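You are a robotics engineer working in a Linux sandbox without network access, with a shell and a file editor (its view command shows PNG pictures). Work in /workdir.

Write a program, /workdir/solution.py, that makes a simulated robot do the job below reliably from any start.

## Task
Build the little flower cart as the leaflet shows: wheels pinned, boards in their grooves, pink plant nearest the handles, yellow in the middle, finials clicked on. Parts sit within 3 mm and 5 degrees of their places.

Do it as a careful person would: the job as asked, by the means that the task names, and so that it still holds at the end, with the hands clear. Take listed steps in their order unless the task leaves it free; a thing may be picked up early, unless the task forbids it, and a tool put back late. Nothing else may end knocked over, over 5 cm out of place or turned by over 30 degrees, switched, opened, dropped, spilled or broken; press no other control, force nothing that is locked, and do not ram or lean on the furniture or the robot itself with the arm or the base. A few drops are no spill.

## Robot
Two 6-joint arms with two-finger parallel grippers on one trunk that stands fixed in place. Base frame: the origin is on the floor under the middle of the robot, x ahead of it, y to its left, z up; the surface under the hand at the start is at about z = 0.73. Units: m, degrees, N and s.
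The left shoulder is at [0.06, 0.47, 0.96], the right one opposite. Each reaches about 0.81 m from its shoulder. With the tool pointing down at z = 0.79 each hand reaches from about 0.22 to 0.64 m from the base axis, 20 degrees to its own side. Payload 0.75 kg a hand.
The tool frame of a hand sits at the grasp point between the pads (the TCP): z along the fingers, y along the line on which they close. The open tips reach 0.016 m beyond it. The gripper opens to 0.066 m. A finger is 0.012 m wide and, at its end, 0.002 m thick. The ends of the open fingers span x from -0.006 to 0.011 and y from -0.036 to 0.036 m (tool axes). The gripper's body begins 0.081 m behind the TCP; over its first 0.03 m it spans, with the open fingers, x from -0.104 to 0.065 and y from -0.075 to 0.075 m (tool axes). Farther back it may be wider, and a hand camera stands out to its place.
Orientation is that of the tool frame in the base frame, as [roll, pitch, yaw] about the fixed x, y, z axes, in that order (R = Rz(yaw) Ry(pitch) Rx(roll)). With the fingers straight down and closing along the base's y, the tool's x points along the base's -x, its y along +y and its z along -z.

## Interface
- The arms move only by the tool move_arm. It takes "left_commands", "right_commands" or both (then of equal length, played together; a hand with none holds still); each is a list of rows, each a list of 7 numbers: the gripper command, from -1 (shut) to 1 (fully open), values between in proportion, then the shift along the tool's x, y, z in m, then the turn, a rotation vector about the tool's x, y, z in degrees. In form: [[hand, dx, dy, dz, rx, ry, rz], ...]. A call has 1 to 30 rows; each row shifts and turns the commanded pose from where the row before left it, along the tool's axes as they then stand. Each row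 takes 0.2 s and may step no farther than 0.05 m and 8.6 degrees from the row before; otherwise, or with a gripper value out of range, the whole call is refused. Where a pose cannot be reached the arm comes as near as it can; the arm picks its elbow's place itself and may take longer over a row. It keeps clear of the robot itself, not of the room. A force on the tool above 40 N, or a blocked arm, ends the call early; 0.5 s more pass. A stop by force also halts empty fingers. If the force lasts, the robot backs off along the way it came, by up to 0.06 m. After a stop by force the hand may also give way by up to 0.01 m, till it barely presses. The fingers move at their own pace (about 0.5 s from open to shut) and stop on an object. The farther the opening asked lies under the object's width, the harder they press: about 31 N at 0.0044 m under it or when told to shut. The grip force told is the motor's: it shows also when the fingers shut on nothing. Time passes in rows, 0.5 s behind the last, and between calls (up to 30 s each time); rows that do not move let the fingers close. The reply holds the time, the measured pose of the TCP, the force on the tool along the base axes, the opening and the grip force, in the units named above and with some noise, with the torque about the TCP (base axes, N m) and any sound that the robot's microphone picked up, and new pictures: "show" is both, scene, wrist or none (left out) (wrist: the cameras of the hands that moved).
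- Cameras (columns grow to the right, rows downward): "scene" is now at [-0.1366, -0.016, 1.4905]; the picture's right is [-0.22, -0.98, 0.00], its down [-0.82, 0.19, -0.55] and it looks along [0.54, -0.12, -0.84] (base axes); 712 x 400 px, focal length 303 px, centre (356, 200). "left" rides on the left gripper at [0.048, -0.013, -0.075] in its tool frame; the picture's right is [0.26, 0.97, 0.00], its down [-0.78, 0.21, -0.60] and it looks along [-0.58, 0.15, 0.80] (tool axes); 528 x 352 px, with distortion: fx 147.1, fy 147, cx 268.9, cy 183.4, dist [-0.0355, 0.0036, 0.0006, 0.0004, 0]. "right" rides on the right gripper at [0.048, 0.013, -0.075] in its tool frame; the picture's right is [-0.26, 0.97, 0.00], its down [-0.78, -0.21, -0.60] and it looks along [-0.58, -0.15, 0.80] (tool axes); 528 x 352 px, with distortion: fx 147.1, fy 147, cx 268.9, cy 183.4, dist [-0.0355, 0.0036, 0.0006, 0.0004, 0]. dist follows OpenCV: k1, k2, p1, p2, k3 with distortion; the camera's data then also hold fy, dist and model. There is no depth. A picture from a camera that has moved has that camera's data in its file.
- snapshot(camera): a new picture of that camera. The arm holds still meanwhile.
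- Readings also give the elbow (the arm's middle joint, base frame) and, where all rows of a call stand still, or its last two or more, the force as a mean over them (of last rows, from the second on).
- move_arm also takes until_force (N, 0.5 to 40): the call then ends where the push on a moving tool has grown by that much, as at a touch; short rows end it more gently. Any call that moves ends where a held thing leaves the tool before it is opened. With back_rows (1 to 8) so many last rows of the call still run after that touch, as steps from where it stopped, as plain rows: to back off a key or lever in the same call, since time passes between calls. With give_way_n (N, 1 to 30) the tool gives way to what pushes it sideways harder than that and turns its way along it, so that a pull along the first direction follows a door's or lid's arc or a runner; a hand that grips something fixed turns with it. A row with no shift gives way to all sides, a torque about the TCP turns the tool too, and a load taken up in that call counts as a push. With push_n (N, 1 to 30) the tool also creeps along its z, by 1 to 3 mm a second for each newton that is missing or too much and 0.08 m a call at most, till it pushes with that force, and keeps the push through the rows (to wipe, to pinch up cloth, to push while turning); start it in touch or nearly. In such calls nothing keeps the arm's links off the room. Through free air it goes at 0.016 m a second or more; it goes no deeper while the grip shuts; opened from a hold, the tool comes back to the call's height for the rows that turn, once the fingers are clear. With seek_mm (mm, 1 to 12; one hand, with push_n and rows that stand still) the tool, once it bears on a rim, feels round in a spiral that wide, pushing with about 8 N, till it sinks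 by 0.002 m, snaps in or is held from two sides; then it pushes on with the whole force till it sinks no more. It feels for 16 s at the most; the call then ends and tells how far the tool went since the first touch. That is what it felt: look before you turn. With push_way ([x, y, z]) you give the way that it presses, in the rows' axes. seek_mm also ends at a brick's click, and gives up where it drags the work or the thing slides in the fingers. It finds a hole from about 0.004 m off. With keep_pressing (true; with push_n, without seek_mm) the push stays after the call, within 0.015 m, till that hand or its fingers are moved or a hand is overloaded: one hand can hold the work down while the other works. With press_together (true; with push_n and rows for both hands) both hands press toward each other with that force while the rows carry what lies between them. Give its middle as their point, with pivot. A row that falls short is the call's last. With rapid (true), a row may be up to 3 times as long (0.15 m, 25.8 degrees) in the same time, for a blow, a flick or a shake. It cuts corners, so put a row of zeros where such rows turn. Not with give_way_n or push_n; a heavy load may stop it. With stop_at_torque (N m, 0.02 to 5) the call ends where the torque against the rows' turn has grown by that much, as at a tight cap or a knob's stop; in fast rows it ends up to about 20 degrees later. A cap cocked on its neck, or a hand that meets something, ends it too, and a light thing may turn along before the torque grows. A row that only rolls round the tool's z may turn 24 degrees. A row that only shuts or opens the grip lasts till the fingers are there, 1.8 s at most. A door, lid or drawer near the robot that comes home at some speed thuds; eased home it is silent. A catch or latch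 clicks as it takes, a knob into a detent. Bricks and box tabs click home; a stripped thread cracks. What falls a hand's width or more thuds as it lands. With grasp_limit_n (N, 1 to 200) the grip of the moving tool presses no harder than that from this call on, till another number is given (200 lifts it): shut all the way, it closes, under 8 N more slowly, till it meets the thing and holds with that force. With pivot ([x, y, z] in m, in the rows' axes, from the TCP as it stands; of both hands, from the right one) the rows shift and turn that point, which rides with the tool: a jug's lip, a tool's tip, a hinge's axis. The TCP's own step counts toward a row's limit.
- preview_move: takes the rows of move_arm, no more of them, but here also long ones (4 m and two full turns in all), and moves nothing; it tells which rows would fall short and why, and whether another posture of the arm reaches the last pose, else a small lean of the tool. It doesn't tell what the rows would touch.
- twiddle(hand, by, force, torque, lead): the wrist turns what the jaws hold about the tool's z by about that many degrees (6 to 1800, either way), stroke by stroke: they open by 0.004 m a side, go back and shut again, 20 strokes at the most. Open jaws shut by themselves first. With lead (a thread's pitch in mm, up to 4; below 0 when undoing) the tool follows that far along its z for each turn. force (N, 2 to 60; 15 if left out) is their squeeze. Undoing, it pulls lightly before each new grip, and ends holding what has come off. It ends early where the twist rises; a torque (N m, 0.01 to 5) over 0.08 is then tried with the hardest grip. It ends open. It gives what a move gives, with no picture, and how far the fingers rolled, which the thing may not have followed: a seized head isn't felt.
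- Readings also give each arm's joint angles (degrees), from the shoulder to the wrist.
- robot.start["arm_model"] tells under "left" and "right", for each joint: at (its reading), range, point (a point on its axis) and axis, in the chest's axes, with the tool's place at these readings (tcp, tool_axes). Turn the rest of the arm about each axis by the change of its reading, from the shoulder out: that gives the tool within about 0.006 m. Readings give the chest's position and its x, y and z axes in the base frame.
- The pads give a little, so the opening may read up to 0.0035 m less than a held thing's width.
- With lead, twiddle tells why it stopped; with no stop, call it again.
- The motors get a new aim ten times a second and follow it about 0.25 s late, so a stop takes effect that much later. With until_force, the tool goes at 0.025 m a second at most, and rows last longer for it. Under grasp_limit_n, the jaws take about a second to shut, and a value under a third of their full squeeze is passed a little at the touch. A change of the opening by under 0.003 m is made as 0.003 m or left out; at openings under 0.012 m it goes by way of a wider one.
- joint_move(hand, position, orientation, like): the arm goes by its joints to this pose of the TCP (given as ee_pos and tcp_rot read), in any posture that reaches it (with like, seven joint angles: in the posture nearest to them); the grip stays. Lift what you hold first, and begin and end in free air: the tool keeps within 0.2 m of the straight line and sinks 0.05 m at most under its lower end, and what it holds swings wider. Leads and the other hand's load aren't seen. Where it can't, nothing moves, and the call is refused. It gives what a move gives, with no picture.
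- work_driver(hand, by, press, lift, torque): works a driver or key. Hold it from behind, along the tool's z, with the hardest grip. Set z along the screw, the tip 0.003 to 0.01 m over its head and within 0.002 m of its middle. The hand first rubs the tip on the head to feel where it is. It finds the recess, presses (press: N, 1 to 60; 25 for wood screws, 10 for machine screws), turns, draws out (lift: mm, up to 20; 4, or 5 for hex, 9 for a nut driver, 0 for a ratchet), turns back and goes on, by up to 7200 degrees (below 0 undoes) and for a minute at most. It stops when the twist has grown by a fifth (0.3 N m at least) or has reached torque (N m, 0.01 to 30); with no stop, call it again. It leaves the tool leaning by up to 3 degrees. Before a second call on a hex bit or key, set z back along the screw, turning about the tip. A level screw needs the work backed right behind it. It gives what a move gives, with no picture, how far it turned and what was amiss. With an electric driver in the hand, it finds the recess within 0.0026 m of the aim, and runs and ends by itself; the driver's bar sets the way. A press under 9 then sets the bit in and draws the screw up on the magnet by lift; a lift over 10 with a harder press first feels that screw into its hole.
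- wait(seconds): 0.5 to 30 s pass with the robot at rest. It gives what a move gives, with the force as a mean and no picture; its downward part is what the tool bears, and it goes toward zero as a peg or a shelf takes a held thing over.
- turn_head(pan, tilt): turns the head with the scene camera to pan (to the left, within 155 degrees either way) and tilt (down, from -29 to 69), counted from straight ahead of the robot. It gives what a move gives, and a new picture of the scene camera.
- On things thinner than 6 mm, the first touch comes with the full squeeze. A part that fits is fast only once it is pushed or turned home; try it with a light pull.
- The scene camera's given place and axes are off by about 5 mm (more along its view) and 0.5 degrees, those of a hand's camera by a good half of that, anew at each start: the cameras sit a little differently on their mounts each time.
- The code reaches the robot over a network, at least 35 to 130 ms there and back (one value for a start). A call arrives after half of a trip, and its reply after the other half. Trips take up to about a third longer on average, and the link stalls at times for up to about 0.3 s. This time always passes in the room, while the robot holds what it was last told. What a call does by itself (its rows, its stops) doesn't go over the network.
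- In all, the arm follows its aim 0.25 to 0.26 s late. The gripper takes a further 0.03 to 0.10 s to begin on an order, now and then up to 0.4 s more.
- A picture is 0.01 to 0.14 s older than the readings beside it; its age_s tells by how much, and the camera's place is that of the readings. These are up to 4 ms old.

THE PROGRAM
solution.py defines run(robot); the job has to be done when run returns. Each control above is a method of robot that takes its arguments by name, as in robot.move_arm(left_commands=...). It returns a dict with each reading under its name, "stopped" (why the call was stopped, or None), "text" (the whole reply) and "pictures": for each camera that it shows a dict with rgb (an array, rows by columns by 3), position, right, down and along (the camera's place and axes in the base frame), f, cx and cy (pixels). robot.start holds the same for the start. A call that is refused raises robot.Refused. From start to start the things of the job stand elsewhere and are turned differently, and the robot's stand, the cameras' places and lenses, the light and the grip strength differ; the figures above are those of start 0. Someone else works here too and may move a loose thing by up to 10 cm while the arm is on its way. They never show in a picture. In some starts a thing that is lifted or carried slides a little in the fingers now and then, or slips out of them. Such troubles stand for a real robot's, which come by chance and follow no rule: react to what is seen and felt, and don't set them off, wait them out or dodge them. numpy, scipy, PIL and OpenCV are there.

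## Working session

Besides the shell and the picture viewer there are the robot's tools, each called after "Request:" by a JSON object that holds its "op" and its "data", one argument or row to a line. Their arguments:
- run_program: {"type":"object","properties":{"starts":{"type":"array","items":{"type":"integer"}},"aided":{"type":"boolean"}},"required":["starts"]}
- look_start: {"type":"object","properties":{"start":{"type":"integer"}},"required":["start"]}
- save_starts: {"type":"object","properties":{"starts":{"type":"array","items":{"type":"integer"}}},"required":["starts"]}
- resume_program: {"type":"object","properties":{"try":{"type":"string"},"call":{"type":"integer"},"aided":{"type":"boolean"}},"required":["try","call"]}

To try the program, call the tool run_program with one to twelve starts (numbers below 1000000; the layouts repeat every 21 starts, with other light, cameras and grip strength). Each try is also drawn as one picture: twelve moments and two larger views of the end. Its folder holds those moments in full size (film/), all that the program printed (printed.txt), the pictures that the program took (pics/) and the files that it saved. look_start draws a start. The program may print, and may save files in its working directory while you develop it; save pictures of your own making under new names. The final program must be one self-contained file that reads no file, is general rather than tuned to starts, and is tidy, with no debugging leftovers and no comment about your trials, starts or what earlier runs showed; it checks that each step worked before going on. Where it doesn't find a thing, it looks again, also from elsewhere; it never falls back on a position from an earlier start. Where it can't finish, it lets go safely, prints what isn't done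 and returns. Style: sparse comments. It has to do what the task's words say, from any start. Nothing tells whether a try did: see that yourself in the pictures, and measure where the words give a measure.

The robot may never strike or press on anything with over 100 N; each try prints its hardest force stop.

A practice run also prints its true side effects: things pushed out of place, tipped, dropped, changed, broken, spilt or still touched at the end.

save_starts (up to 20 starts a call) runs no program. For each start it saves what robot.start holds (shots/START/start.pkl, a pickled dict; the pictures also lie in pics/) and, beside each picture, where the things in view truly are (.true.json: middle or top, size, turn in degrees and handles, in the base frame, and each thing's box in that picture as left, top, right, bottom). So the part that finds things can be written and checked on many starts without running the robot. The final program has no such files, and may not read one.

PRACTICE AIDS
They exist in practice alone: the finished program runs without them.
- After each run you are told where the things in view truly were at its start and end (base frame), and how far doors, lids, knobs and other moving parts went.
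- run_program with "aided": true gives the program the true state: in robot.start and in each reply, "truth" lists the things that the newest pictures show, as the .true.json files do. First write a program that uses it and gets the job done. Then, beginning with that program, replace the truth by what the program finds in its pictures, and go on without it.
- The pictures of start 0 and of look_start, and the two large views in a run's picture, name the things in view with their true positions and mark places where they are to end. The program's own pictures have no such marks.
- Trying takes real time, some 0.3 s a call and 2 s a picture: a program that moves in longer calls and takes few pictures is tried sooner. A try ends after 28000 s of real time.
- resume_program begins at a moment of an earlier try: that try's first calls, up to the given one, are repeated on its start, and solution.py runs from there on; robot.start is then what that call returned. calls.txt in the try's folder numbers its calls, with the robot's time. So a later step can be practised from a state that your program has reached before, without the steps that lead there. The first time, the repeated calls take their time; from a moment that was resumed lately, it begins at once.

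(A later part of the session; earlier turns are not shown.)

```bash
cd /workdir && cat dev/40_world.py dev/45_search.py
```

```text
# ---------------------------------------------------------------- what is known of the places (a Kalman filter)

def sigmas(mm, deg):
    """Six standard deviations from one or three for the shift and one or three for the turn."""
    return np.r_[np.broadcast_to(mm, 3) * MM, np.broadcast_to(deg, 3) * DEG]


def carried(A, B):
    """How a nudge of pose A shows in a pose B that rides on it."""
    M = np.eye(6)
    M[:3, 3:] = -skew(B[:3, 3] - A[:3, 3])
    return M


def both(R):
    return np.kron(np.eye(2), R[:3, :3])


class World:
    SIZE = 6 * 40

    def __init__(self):
        self.P, self.used, self.things, self.arms = np.zeros((self.SIZE, self.SIZE)), 0, [], []

    def allot(self, sigma):
        k = slice(self.used, self.used + 6)
        self.used += 6
        self.reset(k, np.diag(sigma ** 2))
        return k

    def reset(self, k, spread):
        self.P[k], self.P[:, k] = 0, 0
        self.P[k, k] = spread

    def correct(self, J, noise, y, after):
        """Takes in that J @ state, blurred by noise, turned out as y with covariance `after`."""
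        S = J @ self.P @ J.T + noise + 1e-12 * np.eye(len(y))
        K = np.linalg.solve(S, J @ self.P).T
        self.P -= K @ (S - after) @ K.T
        self.P = (self.P + self.P.T) / 2
        for node in self.arms + self.things:
            node.amend(K @ y)

    def solids(self):
        return [t for t in self.things if t.shape and t.found()]

    def bodies(self, without=()):
        return [(t.shape, t.pose()) for t in self.solids() if t not in without] + self.links()

    def links(self, without=None):
        return [body for arm in self.arms if arm is not without for body in arm.links(arm.posture())]


class Thing:
    """Something whose pose T on its parent (or in the room) is estimated; T is None while it is not found."""

    def __init__(self, world, name, shape=None, parent=None, T=None, sigma=np.zeros(6)):
        self.world, self.name, self.shape, self.parent, self.T = world, name, shape, parent, T
        self.k, self.gain = world.allot(sigma), 1.0
        world.things.append(self)

    def pose(self):
        return self.parent.pose() @ self.T if self.parent else self.T

    def found(self):
        return self.T is not None and (not isinstance(self.parent, Thing) or self.parent.found())

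    def jacobian(self):
        J, A = np.zeros((6, World.SIZE)), np.eye(4)
        if self.parent:
            A = self.parent.pose()
            J = carried(A, A @ self.T) @ self.parent.jacobian()
        J[:, self.k] += both(A)
        return J

    def amend(self, d):
        if self.T is not None:
            self.T = nudged(self.T, d[self.k])

    def set(self, parent, T, sigma, about=None):
        self.parent, self.T = parent, T
        self.world.reset(self.k, 0)
        self.loosen(sigma, about)

    def loosen(self, sigma, about=None):
        """Adds doubt, in the parent's axes; the turns are about its own origin or another point."""
        M = np.eye(6) if about is None else carried(pose(about), self.T)
        self.world.P[self.k, self.k] += M @ np.diag(sigma ** 2) @ M.T

    def pass_to(self, parent):
        """Changes the parent, keeping the pose and what is known about it."""
        T, J = self.pose(), self.jacobian()
        if parent:
            A = parent.pose()
            T, J = inv(A) @ T, both(A).T @ (J - carried(A, T) @ parent.jacobian())
        F = np.eye(World.SIZE)
        F[self.k] = J
        self.parent, self.T, self.world.P = parent, T, F @ self.world.P @ F.T

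    def rides_on(self, other):
        return self is other or self.parent is other or isinstance(self.parent, Thing) and self.parent.rides_on(other)

    def doubt(self, other):
        """Covariance of this pose as seen from another thing, in the room's axes."""
        J = self.jacobian() - carried(other.pose(), self.pose()) @ other.jacobian()
        return J @ self.world.P @ J.T


# ---------------------------------------------------------------- reading one picture

def unlike(seen, expected):
    """From 0 to 1, how little two log colours agree."""
    d = seen - expected
    light, tint = d.mean(-1), expected.std(-1) * 1.73
    return 1 - np.exp(-0.5 * (((d * d).sum(-1) - 3 * light ** 2) / (0.06 + 0.15 * tint) ** 2 + (light / 0.3) ** 2))


def on_bench(points):
    return (abs(points[..., 0] - 0.54) < 0.34) & (abs(points[..., 1] - 0.07) < 0.58)


def resting(shape, R, height=TABLE):
    return pose((0, 0, height - (shape.hull @ R.T)[:, 2].min()), R)


def lattice(xs, ys):
    return np.stack(np.meshgrid(xs, ys), -1).reshape(-1, 2)


class Sight:
    """A picture compared with the model of the world."""

    def __init__(self, world, camera, view):
        self.world, self.camera, self.view = world, camera, view

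    def log(self):
        pixels = lattice(*(np.arange(5, n, 10) for n in self.view.size))
        far, colour, _, _ = self.cast(pixels)
        bare = pixels[(colour == GREY) & on_bench(self.eye() + self.rays(pixels) * far[:, None])]
        return np.log(self.view.rgb * self.balance(bare) + 25).astype(np.float32)

    def balance(self, bare):
        """A smooth gain that turns the bare table grey."""
        def terms(pixels):
            u, v = ((pixels - bare.mean(0)) / self.view.size[0] * 4).T
            return np.c_[np.ones_like(u), np.tanh(u), np.tanh(v), np.tanh(u * u)]

        if len(bare) < 60:
            return self.camera.gain
        gains, A = np.log(COLOURS[GREY] / (self.view.sample(self.view.rgb, bare) + 1)), terms(bare)
        k = np.r_[[np.median(gains, 0)], np.zeros((3, 3))]
        self.camera.gain = np.exp(k[0])
        for _ in range(4):
            w = np.exp(-((gains - A @ k) ** 2).sum(1) / 0.06)
            k = np.linalg.solve((A.T * w) @ A + np.diag([1e-3, 1, 1, 1]) * (0.02 * w.sum() + 1), (A.T * w) @ gains)
        return np.exp(terms(lattice(*map(np.arange, self.view.size))) @ k).reshape(self.view.rgb.shape)

    def eye(self):
        return self.camera.pose()[:3, 3]

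    def rays(self, pixels):
        return self.view.rays(pixels) @ self.camera.pose()[:3, :3].T

    def cast(self, pixels, without=()):
        return cast(self.world.bodies(without), self.eye(), self.rays(pixels))

    def trace(self, thing):
        things, camera = self.world.solids(), self.camera
        J = np.r_[camera.jacobian(), thing.jacobian()]
        noise = np.diag(np.r_[sigmas(0.05, 0.04), sigmas(0.12, 0.06 + 0.003 / thing.shape.radius)] ** 2)
        riders = [i for i, t in enumerate(things) if camera.parent and t.rides_on(camera.parent)]
        fit = Fit(self.view, camera.pose(), self.world.bodies(), things.index(thing), J @ self.world.P @ J.T + noise, riders)
        return fit, J, noise

    def fit(self, thing):
        """Fits the thing's edges and, if enough of them are found, corrects the world by them."""
        fit, J, noise = self.trace(thing)
        fit.run(2500)
        fit.good = fit.seen > min(3 + 2 * fit.vague, 30) and fit.match > min(0.38 + 0.02 * fit.vague, 0.55)
        if fit.good:
            self.world.correct(J, noise, fit.y, fit.after)
        return fit

    def presence(self, thing):
        """From -1 (its place looks empty) to 1 (it looks as it should); 0 also if that cannot be seen."""
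        points = put(inv(self.camera.pose()) @ thing.pose(), thing.shape.hull)
        if (points[:, 2] < 0.01).all():
            return 0.0
        uv = np.clip(self.view.project(points[points[:, 2] > 0.01]), 1, self.view.size - 2)
        pixels = lattice(*np.linspace(uv.min(0), uv.max(0), 30).T)
        _, colour, normal, which = self.cast(pixels)
        k = which == self.world.solids().index(thing)
        if not k.any():
            return 0.0
        there, gone = shade(colour[k], normal[k]), shade(*self.cast(pixels[k], [thing])[1:3])
        seen = self.view.sample(self.log, pixels[k])
        plain = seen.mean(1) > np.log(60)
        room = (unlike(there, gone) * plain).sum() + 4 * 900 / (np.ptp(uv, axis=0).prod() + 1)
        return ((unlike(seen, gone) - unlike(seen, there)) * plain).sum() / room


class Search:
    """Looks in a picture for what the known bodies do not explain."""

    def __init__(self, sight):
        self.view, self.log, self.eye, self.rays = sight.view, sight.log, sight.eye(), sight.rays
        size = tuple(int(n) for n in self.view.size)
        pixels = lattice(*(np.arange(0.5, n, 2) for n in size))
        far, colour, normal, _ = sight.cast(pixels)
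        maps = far, on_bench(self.eye + self.rays(pixels) * far[:, None]), shade(colour, normal)
        self.far, self.bench, expected = (
            cv2.resize(x.reshape(size[1] // 2, size[0] // 2, -1).astype(np.float32), size, interpolation=cv2.INTER_NEAREST)
            for x in maps)
        shadows = expected - 0.35, *(np.roll(expected, by, (0, 1)) for by in ((2, 0), (-2, 0), (0, 2), (0, -2)))
        self.odd = np.min([unlike(self.log, x) for x in (expected, *shadows)], 0)

    def at_height(self, pixel, z):
        ray = self.rays(pixel)
        return self.eye + ray * (z - self.eye[2]) / min(ray[2], -0.05)

    def seeds(self, colours, radius, count):
        """Pixels at the middle of unexplained patches of these colours and about this size."""
        self.hued = np.maximum(self.odd - np.min([unlike(self.log, shade(c, 0.6 * EZ)) for c in colours], 0), 0).astype(np.float32)
        reach = self.view.f[0] * radius / np.percentile(self.far[self.bench > 0], 30)
        near, wide = (cv2.GaussianBlur(self.hued, (0, 0), max(1.0, reach / 3) * k) for k in (1, 2.5))
        blobs, seeds = (near - (1.5 if radius < 0.03 else 0.5) * wide) * self.bench, []
        while len(seeds) < count and blobs.max() > 0.01:
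            v, u = np.unravel_index(blobs.argmax(), blobs.shape)
            seeds.append(np.array([u, v], float))
            cv2.circle(blobs, (int(u), int(v)), int(reach * 0.8) + 3, 0, -1)
        return seeds

    def rate(self, parts, R, pixel, span):
        """Slides a picture of the parts, turned by R, about a pixel. Returns the best (quality, pixel, pose)."""
        shape = parts[0][0]
        T = resting(shape, R)
        centre = put(T, shape.centre)
        middle = self.at_height(pixel, centre[2])
        size = min(self.view.f[0] * shape.radius / np.linalg.norm(middle - self.eye), 150)
        stride = max(size / 16, 0.7)
        grid = lattice(*[np.arange(-22, 23) * stride] * 2)
        placed = shifted(T, middle - centre)
        depth, colour, normal, which = cast([(s, placed @ U) for s, U in parts], self.eye, self.rays(pixel + grid))
        mask = (which >= 0).reshape(45, 45).astype(np.uint8)
        gap, band = (2 * int(px / stride + 0.7) + 1 for px in (0.8 + size / 30, 2.8 + size / 7))
        ring = cv2.dilate(mask, np.ones((band, band))) > cv2.dilate(mask, np.ones((gap, gap)))
        inner, outer = (k[::len(k) // n + 1] for k, n in ((np.flatnonzero(mask), 250), (np.flatnonzero(ring), 100)))
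        if not len(inner) or not len(outer):
            return -1.0, pixel, placed
        shifts = pixel + lattice(*[np.linspace(-1, 1, 11) * (span * size + 1)] * 2)
        at, sample = shifts[:, None] + grid[inner], self.view.sample
        shown = (sample(self.far, at) > depth[inner] - 0.01) & ((at > 0) & (at < self.view.size - 1)).all(-1)
        gain = sample(self.odd, at) - unlike(sample(self.log, at), shade(colour[inner], normal[inner]))
        quality = (gain * shown).sum(1) / np.maximum(shown.sum(1), 0.6 * len(inner))
        around = shifts[:, None] + grid[outer]
        quality -= (0.3 * sample(self.odd, around) + 0.4 * sample(self.hued, around)).mean(1) * ring.sum() / mask.sum()
        best = quality.argmax()
        return quality[best], shifts[best], shifted(T, self.at_height(shifts[best], centre[2]) - centre)

    def find(self, parts, rests, near=None):
        """Likely poses of the parts on the table, as (quality, pose), the best first.

        `rests` holds (orientation, period of its heading in degrees); the first part carries the others.
        """
        found, radius = [], parts[0][0].radius
        colours = {int(c) for shape, _ in parts for c in shape.colour} - {DARK, WHITE} or {WHITE}
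        for seed in self.seeds(colours, radius, 6 if radius > 0.1 else 10):
            if near is not None and np.linalg.norm(self.at_height(seed, near[2]) - near) > 0.04 + radius:
                continue
            turns = [rz(yaw) @ R for R, period in rests for yaw in range(0, period, 15)]
            quality, pixel, T = max((self.rate(parts, R, seed, 0.5) for R in turns), key=lambda r: r[0])
            for step in (8, 4) if quality > -0.1 else ():
                quality, pixel, T = max((self.rate(parts, rz(yaw) @ T[:3, :3], pixel, step / 50)
                                         for yaw in (0, -step, step)), key=lambda r: r[0])
            if quality > 0 and on_bench(T[:3, 3]):
                found.append((quality, T))
        return sorted(found, key=lambda r: -r[0])
```

```bash
cd /workdir && cat dev/50_arm.py dev/55_plan.py
```

```text
# ---------------------------------------------------------------- the arms

UPPER, FORE, HAND, KINK = np.hypot(0.3, 0.06), 0.3, 0.1997, np.arctan2(0.06, 0.3) / DEG
LOWEST, HIGHEST = np.array([[-150, -90, 27, -120, 14, -168], [150, 64, 165, 120, 118, 168]])
LEVER = np.array([9, 9, 6, 3.5, 3.5, 1.5]) * MM
PAD = np.array([3.4, 0, 16]) * MM


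class Trouble(Exception):
    """A step did not work out; it may be tried anew."""


class Halted(Trouble):
    """The robot ended a move early."""


def chain(shoulder, q):
    """Each joint's axis and place, and the tool's pose."""
    A = rz(q[0])
    elbow = shoulder + A @ ry(q[1] + KINK)[:, 2] * UPPER
    B = A @ ry(q[1] + q[2] - 90)
    wrist = elbow + B[:, 0] * FORE
    C = B @ rx(q[3]) @ ry(q[4])
    axes = np.array([EZ, A[:, 1], A[:, 1], B[:, 0], C[:, 1], C[:, 0]])
    return axes, np.array([shoulder, shoulder, elbow, wrist, wrist, wrist]), pose(wrist + C[:, 0] * HAND, C @ rx(q[5]) @ ry(90))


def solve(shoulder, T):
    """The joint angles for poses of the tool, with the wrist bent downward; NaN where it is too far."""
    x, y, z, p = np.moveaxis(T[..., :3, :], -1, 0)
    w = p - z * HAND - shoulder
    d = np.linalg.norm(w, axis=-1)
    d = np.where((d > 0.1) & (d < UPPER + FORE), d, np.nan)
    lean = np.arccos(w[..., 2] / d) - np.arccos((UPPER ** 2 + d * d - FORE ** 2) / (2 * UPPER * d))
    bend = np.arccos((d * d - UPPER ** 2 - FORE ** 2) / (2 * UPPER * FORE))
    side = unit(cross(EZ, w))
    ahead = cross(side, EZ) * np.sin(lean + bend)[..., None] + EZ * np.cos(lean + bend)[..., None]
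    zs, zu, za, ya, xa = ((a * b).sum(-1) for a, b in ((z, side), (z, cross(ahead, side)), (z, ahead), (y, ahead), (x, ahead)))
    return np.stack([np.arctan2(w[..., 1], w[..., 0]), lean - KINK * DEG, bend + KINK * DEG,
                     np.arctan2(zs, -zu), np.arccos(np.clip(za, -1, 1)), np.arctan2(ya, -xa)], -1) / DEG


def told_pose(reply, side):
    return pose(reply[side + '_ee_pos'], Rotation.from_euler('xyz', reply[side + '_tcp_rot'], degrees=True).as_matrix())


class Servo:
    """How far the joints stay behind their orders, from weight and friction; refined with every free move."""

    def __init__(self):
        self.k, self.P = np.zeros(13), np.diag([0.05] * 12 + [0.02]) ** 2

    def weigh(self, sigma):
        self.k[12] = self.P[12] = self.P[:, 12] = 0
        self.P[12, 12] = sigma ** 2

    def terms(self, q, way):
        axes, places, T = chain(np.zeros(3), q)
        arm = -cross(axes, places[3] + 0.06 * T[:3, 2] - places)[:, 2]
        upper = 0.55 * np.hypot(*places[2, :2]) * np.sign(q[1] + KINK) * np.eye(6)[1]
        give = np.array([0, -1.92, -1.5, -7.2, -4.4, 0]) + way * (0, 1.19, 0, 0, 0, 0)
        newton = -cross(axes, T[:3, 3] - places)[:, 2] * give / 13
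        return give * (arm + upper) + way * (0.15, 0.13, 0.41, 0.14, 0.19, 0.2), np.c_[np.eye(6), np.diag(way), newton]

    def lag(self, q, way):
        usual, H = self.terms(q, way)
        return usual + H @ self.k

    def learn(self, q, way, lag):
        axes, places, T = chain(np.zeros(3), q)
        scatter = np.linalg.solve(np.c_[cross(axes, T[:3, 3] - places), axes].T, np.diag(sigmas(0.35, 0.15))) / DEG
        H, surprise = self.terms(q, way)[1], lag - self.lag(q, way)
        self.P[:6, :6] += np.eye(6) * 0.006 ** 2
        S = H @ self.P @ H.T + scatter @ scatter.T + np.diag(np.where(abs(way) < 1, 1, 0.03) ** 2)
        K = np.linalg.solve(S, H @ self.P).T
        if surprise @ np.linalg.solve(S, surprise) < 40:
            self.k, self.P = self.k + K @ surprise, self.P - K @ S @ K.T


class Arm:
    """An arm whose true posture is its reading plus estimated offsets."""

    DRIFT = sigmas(1.0, 0.3)

    def __init__(self, world, robot, side):
        self.world, self.robot, self.side = world, robot, side
        s = 1 if side == 'left' else -1
        self.signs = np.array([-s, 1, 1, -s, 1, -s])
        self.shoulder = np.array([0.06, s * 0.47, 0.96])
        self.offsets, self.drift = np.zeros(6), np.zeros(6)
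        self.k_offsets, self.k_drift = world.allot(np.array([1.0, 1.0, 1.2, 3, 3, 3]) * DEG), world.allot(self.DRIFT)
        axes = [[s * 0.2566, -0.7755, -0.5769], [0.9665, s * 0.2049, s * 0.1544], [0, -0.5972, 0.8021]]
        self.mount = pose((0.048, -s * 0.013, -0.075), Rotation.from_matrix(axes).as_matrix())
        self.camera = Thing(world, side, None, self, self.mount, sigmas(2.5, 0.4))
        self.palm = Thing(world, 'palm', PALM, self, pose())
        self.fingers = [Thing(world, 'finger', shape, self, pose()) for shape in FINGERS]
        self.load = self.grasp = self.q = self.command = None
        self.grip, self.view = 1.0, View(robot.start['pictures'][side])
        self.servo, self.way = Servo(), np.zeros(6)
        self.read(robot.start)
        world.arms.append(self)

    def read(self, reply):
        self.reply, self.gap = reply, reply[self.side + '_finger_gap']
        for s, finger in zip((-1, 1), self.fingers):
            finger.T = pose((0, s * self.gap / 2, 0))
        self.stands_at(told_pose(reply, self.side), np.delete(reply[self.side + '_joint angles'], 2) * self.signs)

    def stands_at(self, T, roughly=None):
        q = solve(self.shoulder, T)
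        if roughly is not None and not abs(q - roughly).max() < 5:
            q = roughly
        kept = 1 if self.q is None else np.exp(-np.linalg.norm((q - self.q) * LEVER) / 0.4)
        P, k = self.world.P, self.k_drift
        P[k] *= kept
        P[:, k] *= kept
        P[k, k] += np.diag(self.DRIFT ** 2) * (1 - kept ** 2)
        self.q, self.drift, self.known = q, self.drift * kept, None

    def amend(self, d):
        self.offsets = self.offsets + d[self.k_offsets] / DEG
        self.drift, self.known = self.drift + d[self.k_drift], None

    def posture(self):
        return self.q + self.offsets

    def tool(self, posture):
        return nudged(chain(self.shoulder, posture)[2], self.drift)

    def pose(self):
        if self.known is None:
            self.known = self.tool(self.posture())
        return self.known

    def jacobian(self):
        axes, places, T = chain(self.shoulder, self.posture())
        J = np.zeros((6, World.SIZE))
        J[:, self.k_offsets] = np.c_[cross(axes, T[:3, 3] - places), axes].T
        J[:, self.k_drift] = np.eye(6)
        return J

    def postures(self, tools):
        """The postures for true poses of the tool."""
        T = tools.copy()
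        T[..., :3, :3], T[..., :3, 3] = turn(-self.drift[3:]) @ T[..., :3, :3], T[..., :3, 3] - self.drift[:3]
        return solve(self.shoulder, T)

    def reach(self, T):
        q = self.postures(T)
        return q if ((q > LOWEST - 5) & (q < HIGHEST + 5)).all() else None

    def strain(self, tools):
        """How awkward poses of the tool are; infinite if out of reach."""
        q = self.postures(tools)
        over = np.maximum(LOWEST + (10, 10, 16, 50, 22, 25) - q, q - HIGHEST + (10, 8, 10, 50, 15, 25))
        cost = np.maximum(0, over) ** 2 @ (0.01, 0.01, 0.004, 0.0004, 0.003, 0.002) + (q[..., 5] / 200) ** 2
        return np.where(((q > LOWEST) & (q < HIGHEST)).all(-1), cost + 3 * (1 + tools[..., 2, 2]), np.inf)

    def links(self, posture):
        _, places, _ = chain(self.shoulder, posture)
        return [(LINK, pose(a, frame(b - a))) for a, b in (places[1:3], places[2:4])]

    def heed(self, reply):
        for arm in self.world.arms:
            arm.read(reply)
        if reply['stopped']:
            self.command = None
            raise Halted(f'{self.side} arm: {reply["stopped"]}')

    def order(self, command):
        self.command, T = command, chain(self.shoulder, command)[2]
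        self.heed(self.robot.joint_move(hand=self.side, position=T[:3, 3].tolist(),
                                        orientation=Rotation.from_matrix(T[:3, :3]).as_euler('xyz', degrees=True).tolist(),
                                        like=np.insert(command * self.signs, 2, 0).tolist()))

    def relax(self):
        """Orders the arm to where it is, so that it neither presses nor creeps."""
        self.way = np.zeros(6)
        self.order(self.q + self.servo.lag(self.q, self.way))

    def step(self, posture, free=True):
        """A short move to a true posture. Friction is taken up first in the joints that turn back."""
        target = posture - self.offsets
        way = np.clip((target - self.q) * LEVER / 0.0003, -1, 1)
        if (abs(way - self.way) * (0, 1, 0.5, 0, 0, 0)).max() > 0.8:
            self.order(self.q + self.servo.lag(self.q, way * (0, 0.75, 0.5, 0, 0, 0)))
        self.way = way
        self.order(target + self.servo.lag(target, way))
        if free:
            self.servo.learn(target, way, self.command - self.q)

    def follow(self, postures):
        """A long move through true postures, one a row."""
        if self.command is None:
            self.relax()
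        targets, rows = np.array(postures) - self.offsets, []
        ways = np.clip(np.diff([self.q, *targets], axis=0) * LEVER / 0.0003, -1, 1)
        A = chain(self.shoulder, self.command)[2]
        for target, way in zip([self.q, *targets[:-1]], [ways[0], *ways[:-1]]):
            d = offset(A, chain(self.shoulder, target + self.servo.lag(target, way))[2])
            n = int(max(np.linalg.norm(d[:3]) / 0.048, np.linalg.norm(d[3:]) / DEG / 8.3)) + 1
            steps = [inv(nudged(A, d * i / n)) @ nudged(A, d * (i + 1) / n) for i in range(n)]
            rows += [[self.grip, *step[:3, 3].tolist(), *(rotvec(step) / DEG).tolist()] for step in steps]
            A, self.way = nudged(A, d), way
        for i in range(0, len(rows), 30):
            self.heed(self.robot.move_arm(**{self.side + '_commands': rows[i:i + 30]}))
        self.step(postures[-1])

    def glide(self, T, stride=0.012, free=True):
        """Goes straight to a true pose of the tool, in steps."""
        A = self.pose()
        d = offset(A, T)
        n = int(max(np.linalg.norm(d[:3]), 0.15 * np.linalg.norm(d[3:])) / stride) + 1
        postures = [self.reach(nudged(A, d * (i + 1) / n)) for i in range(n)]
        if any(q is None for q in postures):
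            raise Trouble(f'the {self.side} arm cannot reach so far')
        for q in postures:
            self.step(q, free)

    def miss(self, T, points):
        """How far points on the tool are from where they would be at the pose T."""
        return put(T, points) - put(self.pose(), points)

    def jaws(self, gap, **options):
        self.grip = float(np.clip(gap / 0.033 - 1, -1, 1))
        self.heed(self.robot.move_arm(**{self.side + '_commands': [[self.grip, 0, 0, 0, 0, 0, 0]]}, **options))


# ---------------------------------------------------------------- keeping clear of things

def beads(xs, ys, zs, r):
    """Balls (x, y, z, r) that line the faces of a box given in mm."""
    grids = [np.linspace(lo + r, hi - r, int((hi - lo - 2 * r) / (1.6 * r)) + 2) for lo, hi in (xs, ys, zs)]
    points = np.array(list(itertools.product(*grids)))
    skin = ((points == points.min(0)) | (points == points.max(0))).any(1)
    return np.c_[points[skin], np.full(skin.sum(), r + 6)] * MM


def skin(shape, step, r):
    points = np.r_[shape.hull, shape.outline(EX, step)[0], shape.outline(EY, step)[0]]
    points = points[np.unique(np.round(points / step * 2), axis=0, return_index=True)[1]]
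    return np.c_[points, np.full(len(points), r)]


def finger_beads(shape):
    tip = skin(Shape(shape.solids[:1]), 0.005, 0)
    tip[:, 3] = 0.001 + 0.05 * (PAD[2] - tip[:, 2])
    return np.r_[tip, skin(Shape([Block(BLACK, (-40, -24, 27, *ys), (-81, -24, 27, *ys)) for ys in
                                  [np.sign(shape.centre[1]) * np.array([6, 27])]]), 0.012, 0.005)]


FINGER_BEADS = [finger_beads(shape) for shape in FINGERS]
PALM_BEADS = np.r_[beads((-104, 65), (-75, 75), (-135, -81), 13), [(0, 0, z * MM, 0.055) for z in (-160, -200)]]


def hand_beads(gap, load=None):
    """Balls that cover a hand opened so far, and its load (shape, pose in the tool)."""
    balls = [PALM_BEADS] + [b + (0, s * gap / 2, 0, 0) for s, b in zip((-1, 1), FINGER_BEADS)]
    if load:
        balls.append(skin(load[0], max(0.006, load[0].radius / 12), 0.001))
        balls[-1][:, :3] = put(load[1], balls[-1][:, :3])
    return np.concatenate(balls)


def gap_to(bodies, points, radii):
    """The least distance (up to 5 cm) from the balls to the bodies."""
    least = 0.05
    for shape, T in bodies:
        local = put(inv(T), points)
        outside = np.maximum(shape.low - local, local - shape.high).max(1)
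        k = np.flatnonzero(outside - radii < least)
        if len(k):
            least = min(least, (shape.distance(local[k]) - radii[k]).min())
    return least


class Room:
    """What one arm has to keep clear of."""

    def __init__(self, arm, without=(), more=(), alone=False):
        self.arm, world = arm, arm.world
        without = [arm, *without, *(world.arms if alone else ())]
        self.bodies = [(t.shape, t.pose()) for t in world.solids() if not any(map(t.rides_on, without))]
        self.bodies += [*more, (BEYOND, pose()), *(() if alone else world.links(arm))]

    def clearance(self, postures, balls):
        points, radii = [], []
        for q in postures:
            _, places, T = chain(self.arm.shoulder, q)
            points += [put(T, balls[:, :3]), np.linspace(places[2], places[3], 8)]
            radii += [balls[:, 3], np.full(8, 0.05)]
        points, radii = np.concatenate(points), np.concatenate(radii)
        return min((points[:, 2] - radii).min() - TABLE, gap_to(self.bodies, points, radii))

    def between(self, a, b):
        n = int(max(np.linalg.norm((b - a) * LEVER) / 0.02, abs(b - a).max() / 6.5)) + 1
        return list(np.linspace(a, b, n + 1)[1:])

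    def raised(self, q):
        """Postures like q with the hand higher up or drawn in."""
        _, places, T = chain(self.arm.shoulder, q)
        inward = unit((self.arm.shoulder - places[3]) * (1, 1, 0))
        for up, back in ((0, 0), (0.05, 0), (0.05, 0.03), (0.11, 0.03), (0.11, 0.09), (0.18, 0.08), (0.22, 0.18)):
            p = solve(self.arm.shoulder, shifted(T, EZ * up + inward * back))
            if p[2] > LOWEST[2] - 5:
                yield np.clip(np.r_[p[:3], q[3:] if abs(p[3] - q[3]) > 40 else p[3:]], LOWEST - 5, HIGHEST + 5)

    def route(self, goal, balls, wide=0.02):
        """Postures from here to the goal that keep well clear, or None."""
        start, rng = self.arm.posture(), np.random.default_rng(0)
        ends = [(q, self.clearance([q], balls)) for q in (start, goal)]

        @functools.cache
        def free(a, b):
            steps = self.between(np.array(a), np.array(b))
            needs = [min(wide, *(c - 0.002 + 0.08 * np.linalg.norm((q - end) * LEVER) for end, c in ends)) for q in steps]
            order = np.argsort(abs(np.arange(len(steps)) - len(steps) / 2))
            return all(self.clearance([steps[i]], balls) > needs[i] for i in order)

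        def length(way):
            return np.linalg.norm(np.diff(way, axis=0) * LEVER, axis=1).sum()

        ups, downs = list(self.raised(start)) or [start], list(self.raised(goal)) or [goal]
        ways = sorted(([start, a, b, goal] for a in ups for b in downs), key=length)
        for _ in range(150):
            a, b = ups[rng.integers(len(ups))], downs[rng.integers(len(downs))]
            via = a + (b - a) * rng.random(6) + rng.normal(size=6) * (12, 15, 15, 10, 15, 10) - (0, 20, -10, 0, 0, 0)
            ways.append([start, a, np.clip(via, LOWEST, HIGHEST), b, goal])
        for way in ways:
            legs = [(a, b) for a, b in zip(way, way[1:]) if abs(a - b).max() > 0.3] or [(start, goal)]
            if all(free(tuple(a), tuple(b)) for a, b in legs):
                return [q for a, b in legs for q in self.between(a, b)]
        return None


# ---------------------------------------------------------------- ways to hold the parts

def pinch(point, closing, approach, depth):
    """The tool's pose with its fingertips `depth` mm beyond a point."""
    y, z = unit(closing), unit(approach)
    R = np.stack([cross(y, z), y, z], 1)
    return pose((np.array(point) + z * depth) * MM - R @ PAD, R)


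class Grasp:
    """T is the tool's pose on the part. With skew, the fingers come at a slant and the part rights itself in them."""

    def __init__(self, T, width, spare, cost=0.0, skew=0):
        self.held, self.width, self.opening, self.skew = T, width * MM, min(width + spare, 66) * MM, skew
        self.T = T @ pose(PAD) @ pose(R=rx(skew)) @ pose(-PAD)
        self.cost = cost + (skew / 14) ** 2


class Kind:
    """A sort of part: its grasps, the turns that leave it the same, how it can lie, and the points that go in first."""

    def __init__(self, shape, grasps, turns, rests, tips):
        self.shape, self.grasps, self.rests, self.tips = shape, grasps, rests, np.multiply(tips, MM)
        self.turns, self.costs = np.array([pose(R=R) for R in turns]), np.array([g.cost for g in grasps])
        self.taking = self.turns @ np.array([g.T for g in grasps])[:, None]
        self.holding = self.turns @ np.array([g.held for g in grasps])[:, None]


def leaning(point, width, spare, depth, tilts, cost=0.0, skews=(0,), turned=np.eye(3)):
    return [Grasp(pinch(point, turned @ EY, turned @ ry(tilt) @ -EZ, depth), width, spare, cost + max(tilt, 0) / 120, skew)
            for tilt in tilts for skew in skews]


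ROUND, HALF, UPRIGHT = [rz(a) for a in range(0, 360, 15)], [rz(0), rz(180)], np.eye(3)
TILTS = (0, 15, -15, 30, -30, 42, -42, 55, -55)
SKEWS = (0, 8, -8, 14, -14, 20, -20, 26, -26)


def board_kind(shape, places):
    grasps = [g for x in places for g in leaning((x, 0, 12), 6, 18, 4, TILTS[:7], (x / 60) ** 2)]
    return Kind(shape, grasps, HALF, [(rx(90), 180), (UPRIGHT, 180)], [(s * shape.high[0] / MM, 0, -19) for s in (-1, 1)])


KINDS = {
    'chassis': Kind(CHASSIS, [g for x in (-26.5, 26.5) for a in (90, -90)
                              for g in leaning((x, 0, 60), 17, 18, 1, TILTS[:7], turned=rz(a))],
                    [UPRIGHT], [(UPRIGHT, 360)], [(0, 0, 0)]),
    'wheel': Kind(WHEEL, [Grasp(pinch((33, 0, 0), EZ, -EX, 2.5), 8, 18, skew=s) for s in SKEWS],
                  ROUND + [R @ rx(180) for R in ROUND], [(rx(12), 360), (rx(90), 180)], [(0, 0, -11), (0, 0, 11)]),
    'linch pin': Kind(PIN, leaning((0, 0, 9), 12, 16, 2, TILTS), ROUND, [(ry(90), 360), (rx(180), 1)], [(0, 0, -19)]),
    'side board': board_kind(SIDE_BOARD, (0, 25, -25)),
    'tail board': board_kind(TAIL_BOARD, (0,)),
    'pole': Kind(POLE, [g for z in (105, 80) for g in leaning((0, 0, z), 10, 18, 4, TILTS, (z < 100) / 4)],
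                 ROUND, [(ry(90), 360)], [(0, 0, 0)]),
    'canopy': Kind(CANOPY, [g for x in (0, 25, -25, 45, -45) for g in leaning((x, 0, 43), 18, 20, 1.5, TILTS[:7], (x / 50) ** 2, SKEWS)],
                   HALF, [(UPRIGHT, 180)], [(-109, 0, 33), (109, 0, 33)]),
    'finial': Kind(FINIAL, leaning((0, 0, 3), 18, 16, 3, TILTS), ROUND, [(ry(81), 360), (UPRIGHT, 1)], [(0, 0, -12)]),
    **{name + ' plant': Kind(shape, leaning((0, 0, 38), 46, 20, 2, TILTS), ROUND, [(UPRIGHT, 1), (ry(79), 360)], [(0, 0, 0)])
       for name, shape in PLANTS.items()}}


class Slot:
    """A part's place on the cart (mm): it goes in against the direction `out`, by `depth` from the first touch."""

    def __init__(self, name, place, depth, clear=12, R=UPRIGHT, out=EZ):
        self.name, self.T, self.out = name, pose(np.multiply(place, MM), R), out
        self.depth, self.clear, self.part = depth * MM, clear * MM, None


def leaflet_steps():
    sides = (-1, 1)
    return [*(Slot('wheel', (40, s * 62.5, 39), 40.5, 8, rx(90), s * EY) for s in sides),
            *(Slot('linch pin', (40, s * 80.8, 45), 19) for s in sides),
            Slot('tail board', (-90, 0, 75), 34, R=rz(90)),
            *(Slot('side board', (0, s * 42, 75), 34) for s in sides),
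            *(Slot(name + ' plant', (x, 0, 56), 8, 45) for name, x in zip(PLANTS, (-53, 0, 53))),
            *(Slot('pole', (s * 109, 0, 56), 24, 30) for s in sides),
            Slot('canopy', (0, 0, 153), 24),
            *(Slot('finial', (s * 109, 0, 214), 8) for s in sides)]


# ---------------------------------------------------------------- choosing arm and grasp

BACK = 0.04


class Site:
    """A pose at which a part is taken or put; `out` is the shift that takes it clear of there."""

    def __init__(self, part, T, out, taking=False):
        self.part, self.T, self.out, self.taking = part, T, out, taking
        self.tools = T @ (part.kind.taking if taking else part.kind.holding)
        self.costs, self.checked = {}, set()

    def cost(self, arm):
        """For each grasp and turn; what the hand would hit counts only once it is checked."""
        if arm not in self.costs:
            self.costs[arm] = np.full(self.tools.shape[:2], np.inf)
            down = self.tools[..., 2, 2] < -0.35
            self.costs[arm][down] = sum(arm.strain(T) for T in self.stops(self.tools[down])) / 3
        return self.costs[arm]

    def stops(self, tools):
        return tools, tools @ pose((0, 0, -BACK)), pose(self.out) @ tools

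    def check(self, arm, g, turn):
        if (arm, g, turn) in self.checked:
            return True
        self.checked.add((arm, g, turn))
        part, grasp = self.part, self.part.kind.grasps[g]
        at, backed, lifted = arm.postures(np.array(self.stops(self.tools[g, turn])))
        itself = [] if part.shape is CHASSIS else [(part.shape, self.T)]
        gap = min(Room(arm, [part], itself, True).clearance(np.linspace(at, backed, 3), hand_beads(grasp.opening)),
                  Room(arm, [part], (), True).clearance(np.linspace(at, lifted, 4)[1:], hand_beads(grasp.width)))
        self.costs[arm][g, turn] += np.inf if gap < -0.001 else (max(0.004 - gap, 0) / 0.003) ** 2
        return False


class InHand(Site):
    def __init__(self, arm):
        self.part, self.holder = arm.load, arm

    def cost(self, arm):
        return np.array([[0 if arm is self.holder and g is arm.grasp else np.inf] for g in self.part.kind.grasps])

    def check(self, arm, g, turn):
        return True


class Move:
    """The cheapest way for an arm to bring a part from one site to another."""

    def __init__(self, arm, source, target):
        self.arm, self.source, self.target, self.part = arm, source, target, source.part
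        kind, tables = self.part.kind, (source.cost(arm), target.cost(arm))
        costs = kind.costs + tables[0].min(1) + tables[1].min(1)
        self.g = costs.argmin()
        self.cost, self.grasp, self.picks = costs[self.g], kind.grasps[self.g], [t[self.g].argmin() for t in tables]
        self.turns = kind.turns[self.picks]

    def checked(self):
        return all(site.check(self.arm, self.g, turn) for site, turn in zip((self.source, self.target), self.picks))


def cheapest(arms, routes):
    """The moves of the best among routes (extra cost, [(source, target), ...])."""
    heap = sorted((extra, i) for i, (extra, _) in enumerate(routes))
    while heap:
        bound, i = heapq.heappop(heap)
        moves = [min((Move(arm, *leg) for arm in arms), key=lambda m: m.cost) for leg in routes[i][1]]
        cost = routes[i][0] + sum(m.cost for m in moves)
        if cost <= bound + 1e-9 and all(m.checked() for m in moves):
            return moves
        if cost < 40:
            heapq.heappush(heap, (cost, i))
    raise Trouble('no hand can get at it')


def viewpoints(arm, target, near, far):
    """Poses of the tool whose camera shows a point, with the directions of view."""
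    rng, n = np.random.default_rng(2), 4000
    R = Rotation.from_euler('ZYZ', rng.random((n, 3)) * (360, 62, 360) + (0, 118, 0), degrees=True).as_matrix()
    ray, distance = unit(np.c_[rng.uniform(-0.9, 0.1, n), rng.uniform(-0.3, 0.3, n), np.ones(n)]), rng.uniform(near, far, n)
    tools = np.tile(np.eye(4), (n, 1, 1))
    tools[:, :3, :3] = R
    tools[:, :3, 3] = target - np.einsum('nij,nj->ni', R, arm.mount[:3, 3] + ray * distance[:, None])
    return tools, np.einsum('nij,nj->ni', R, ray), distance
```

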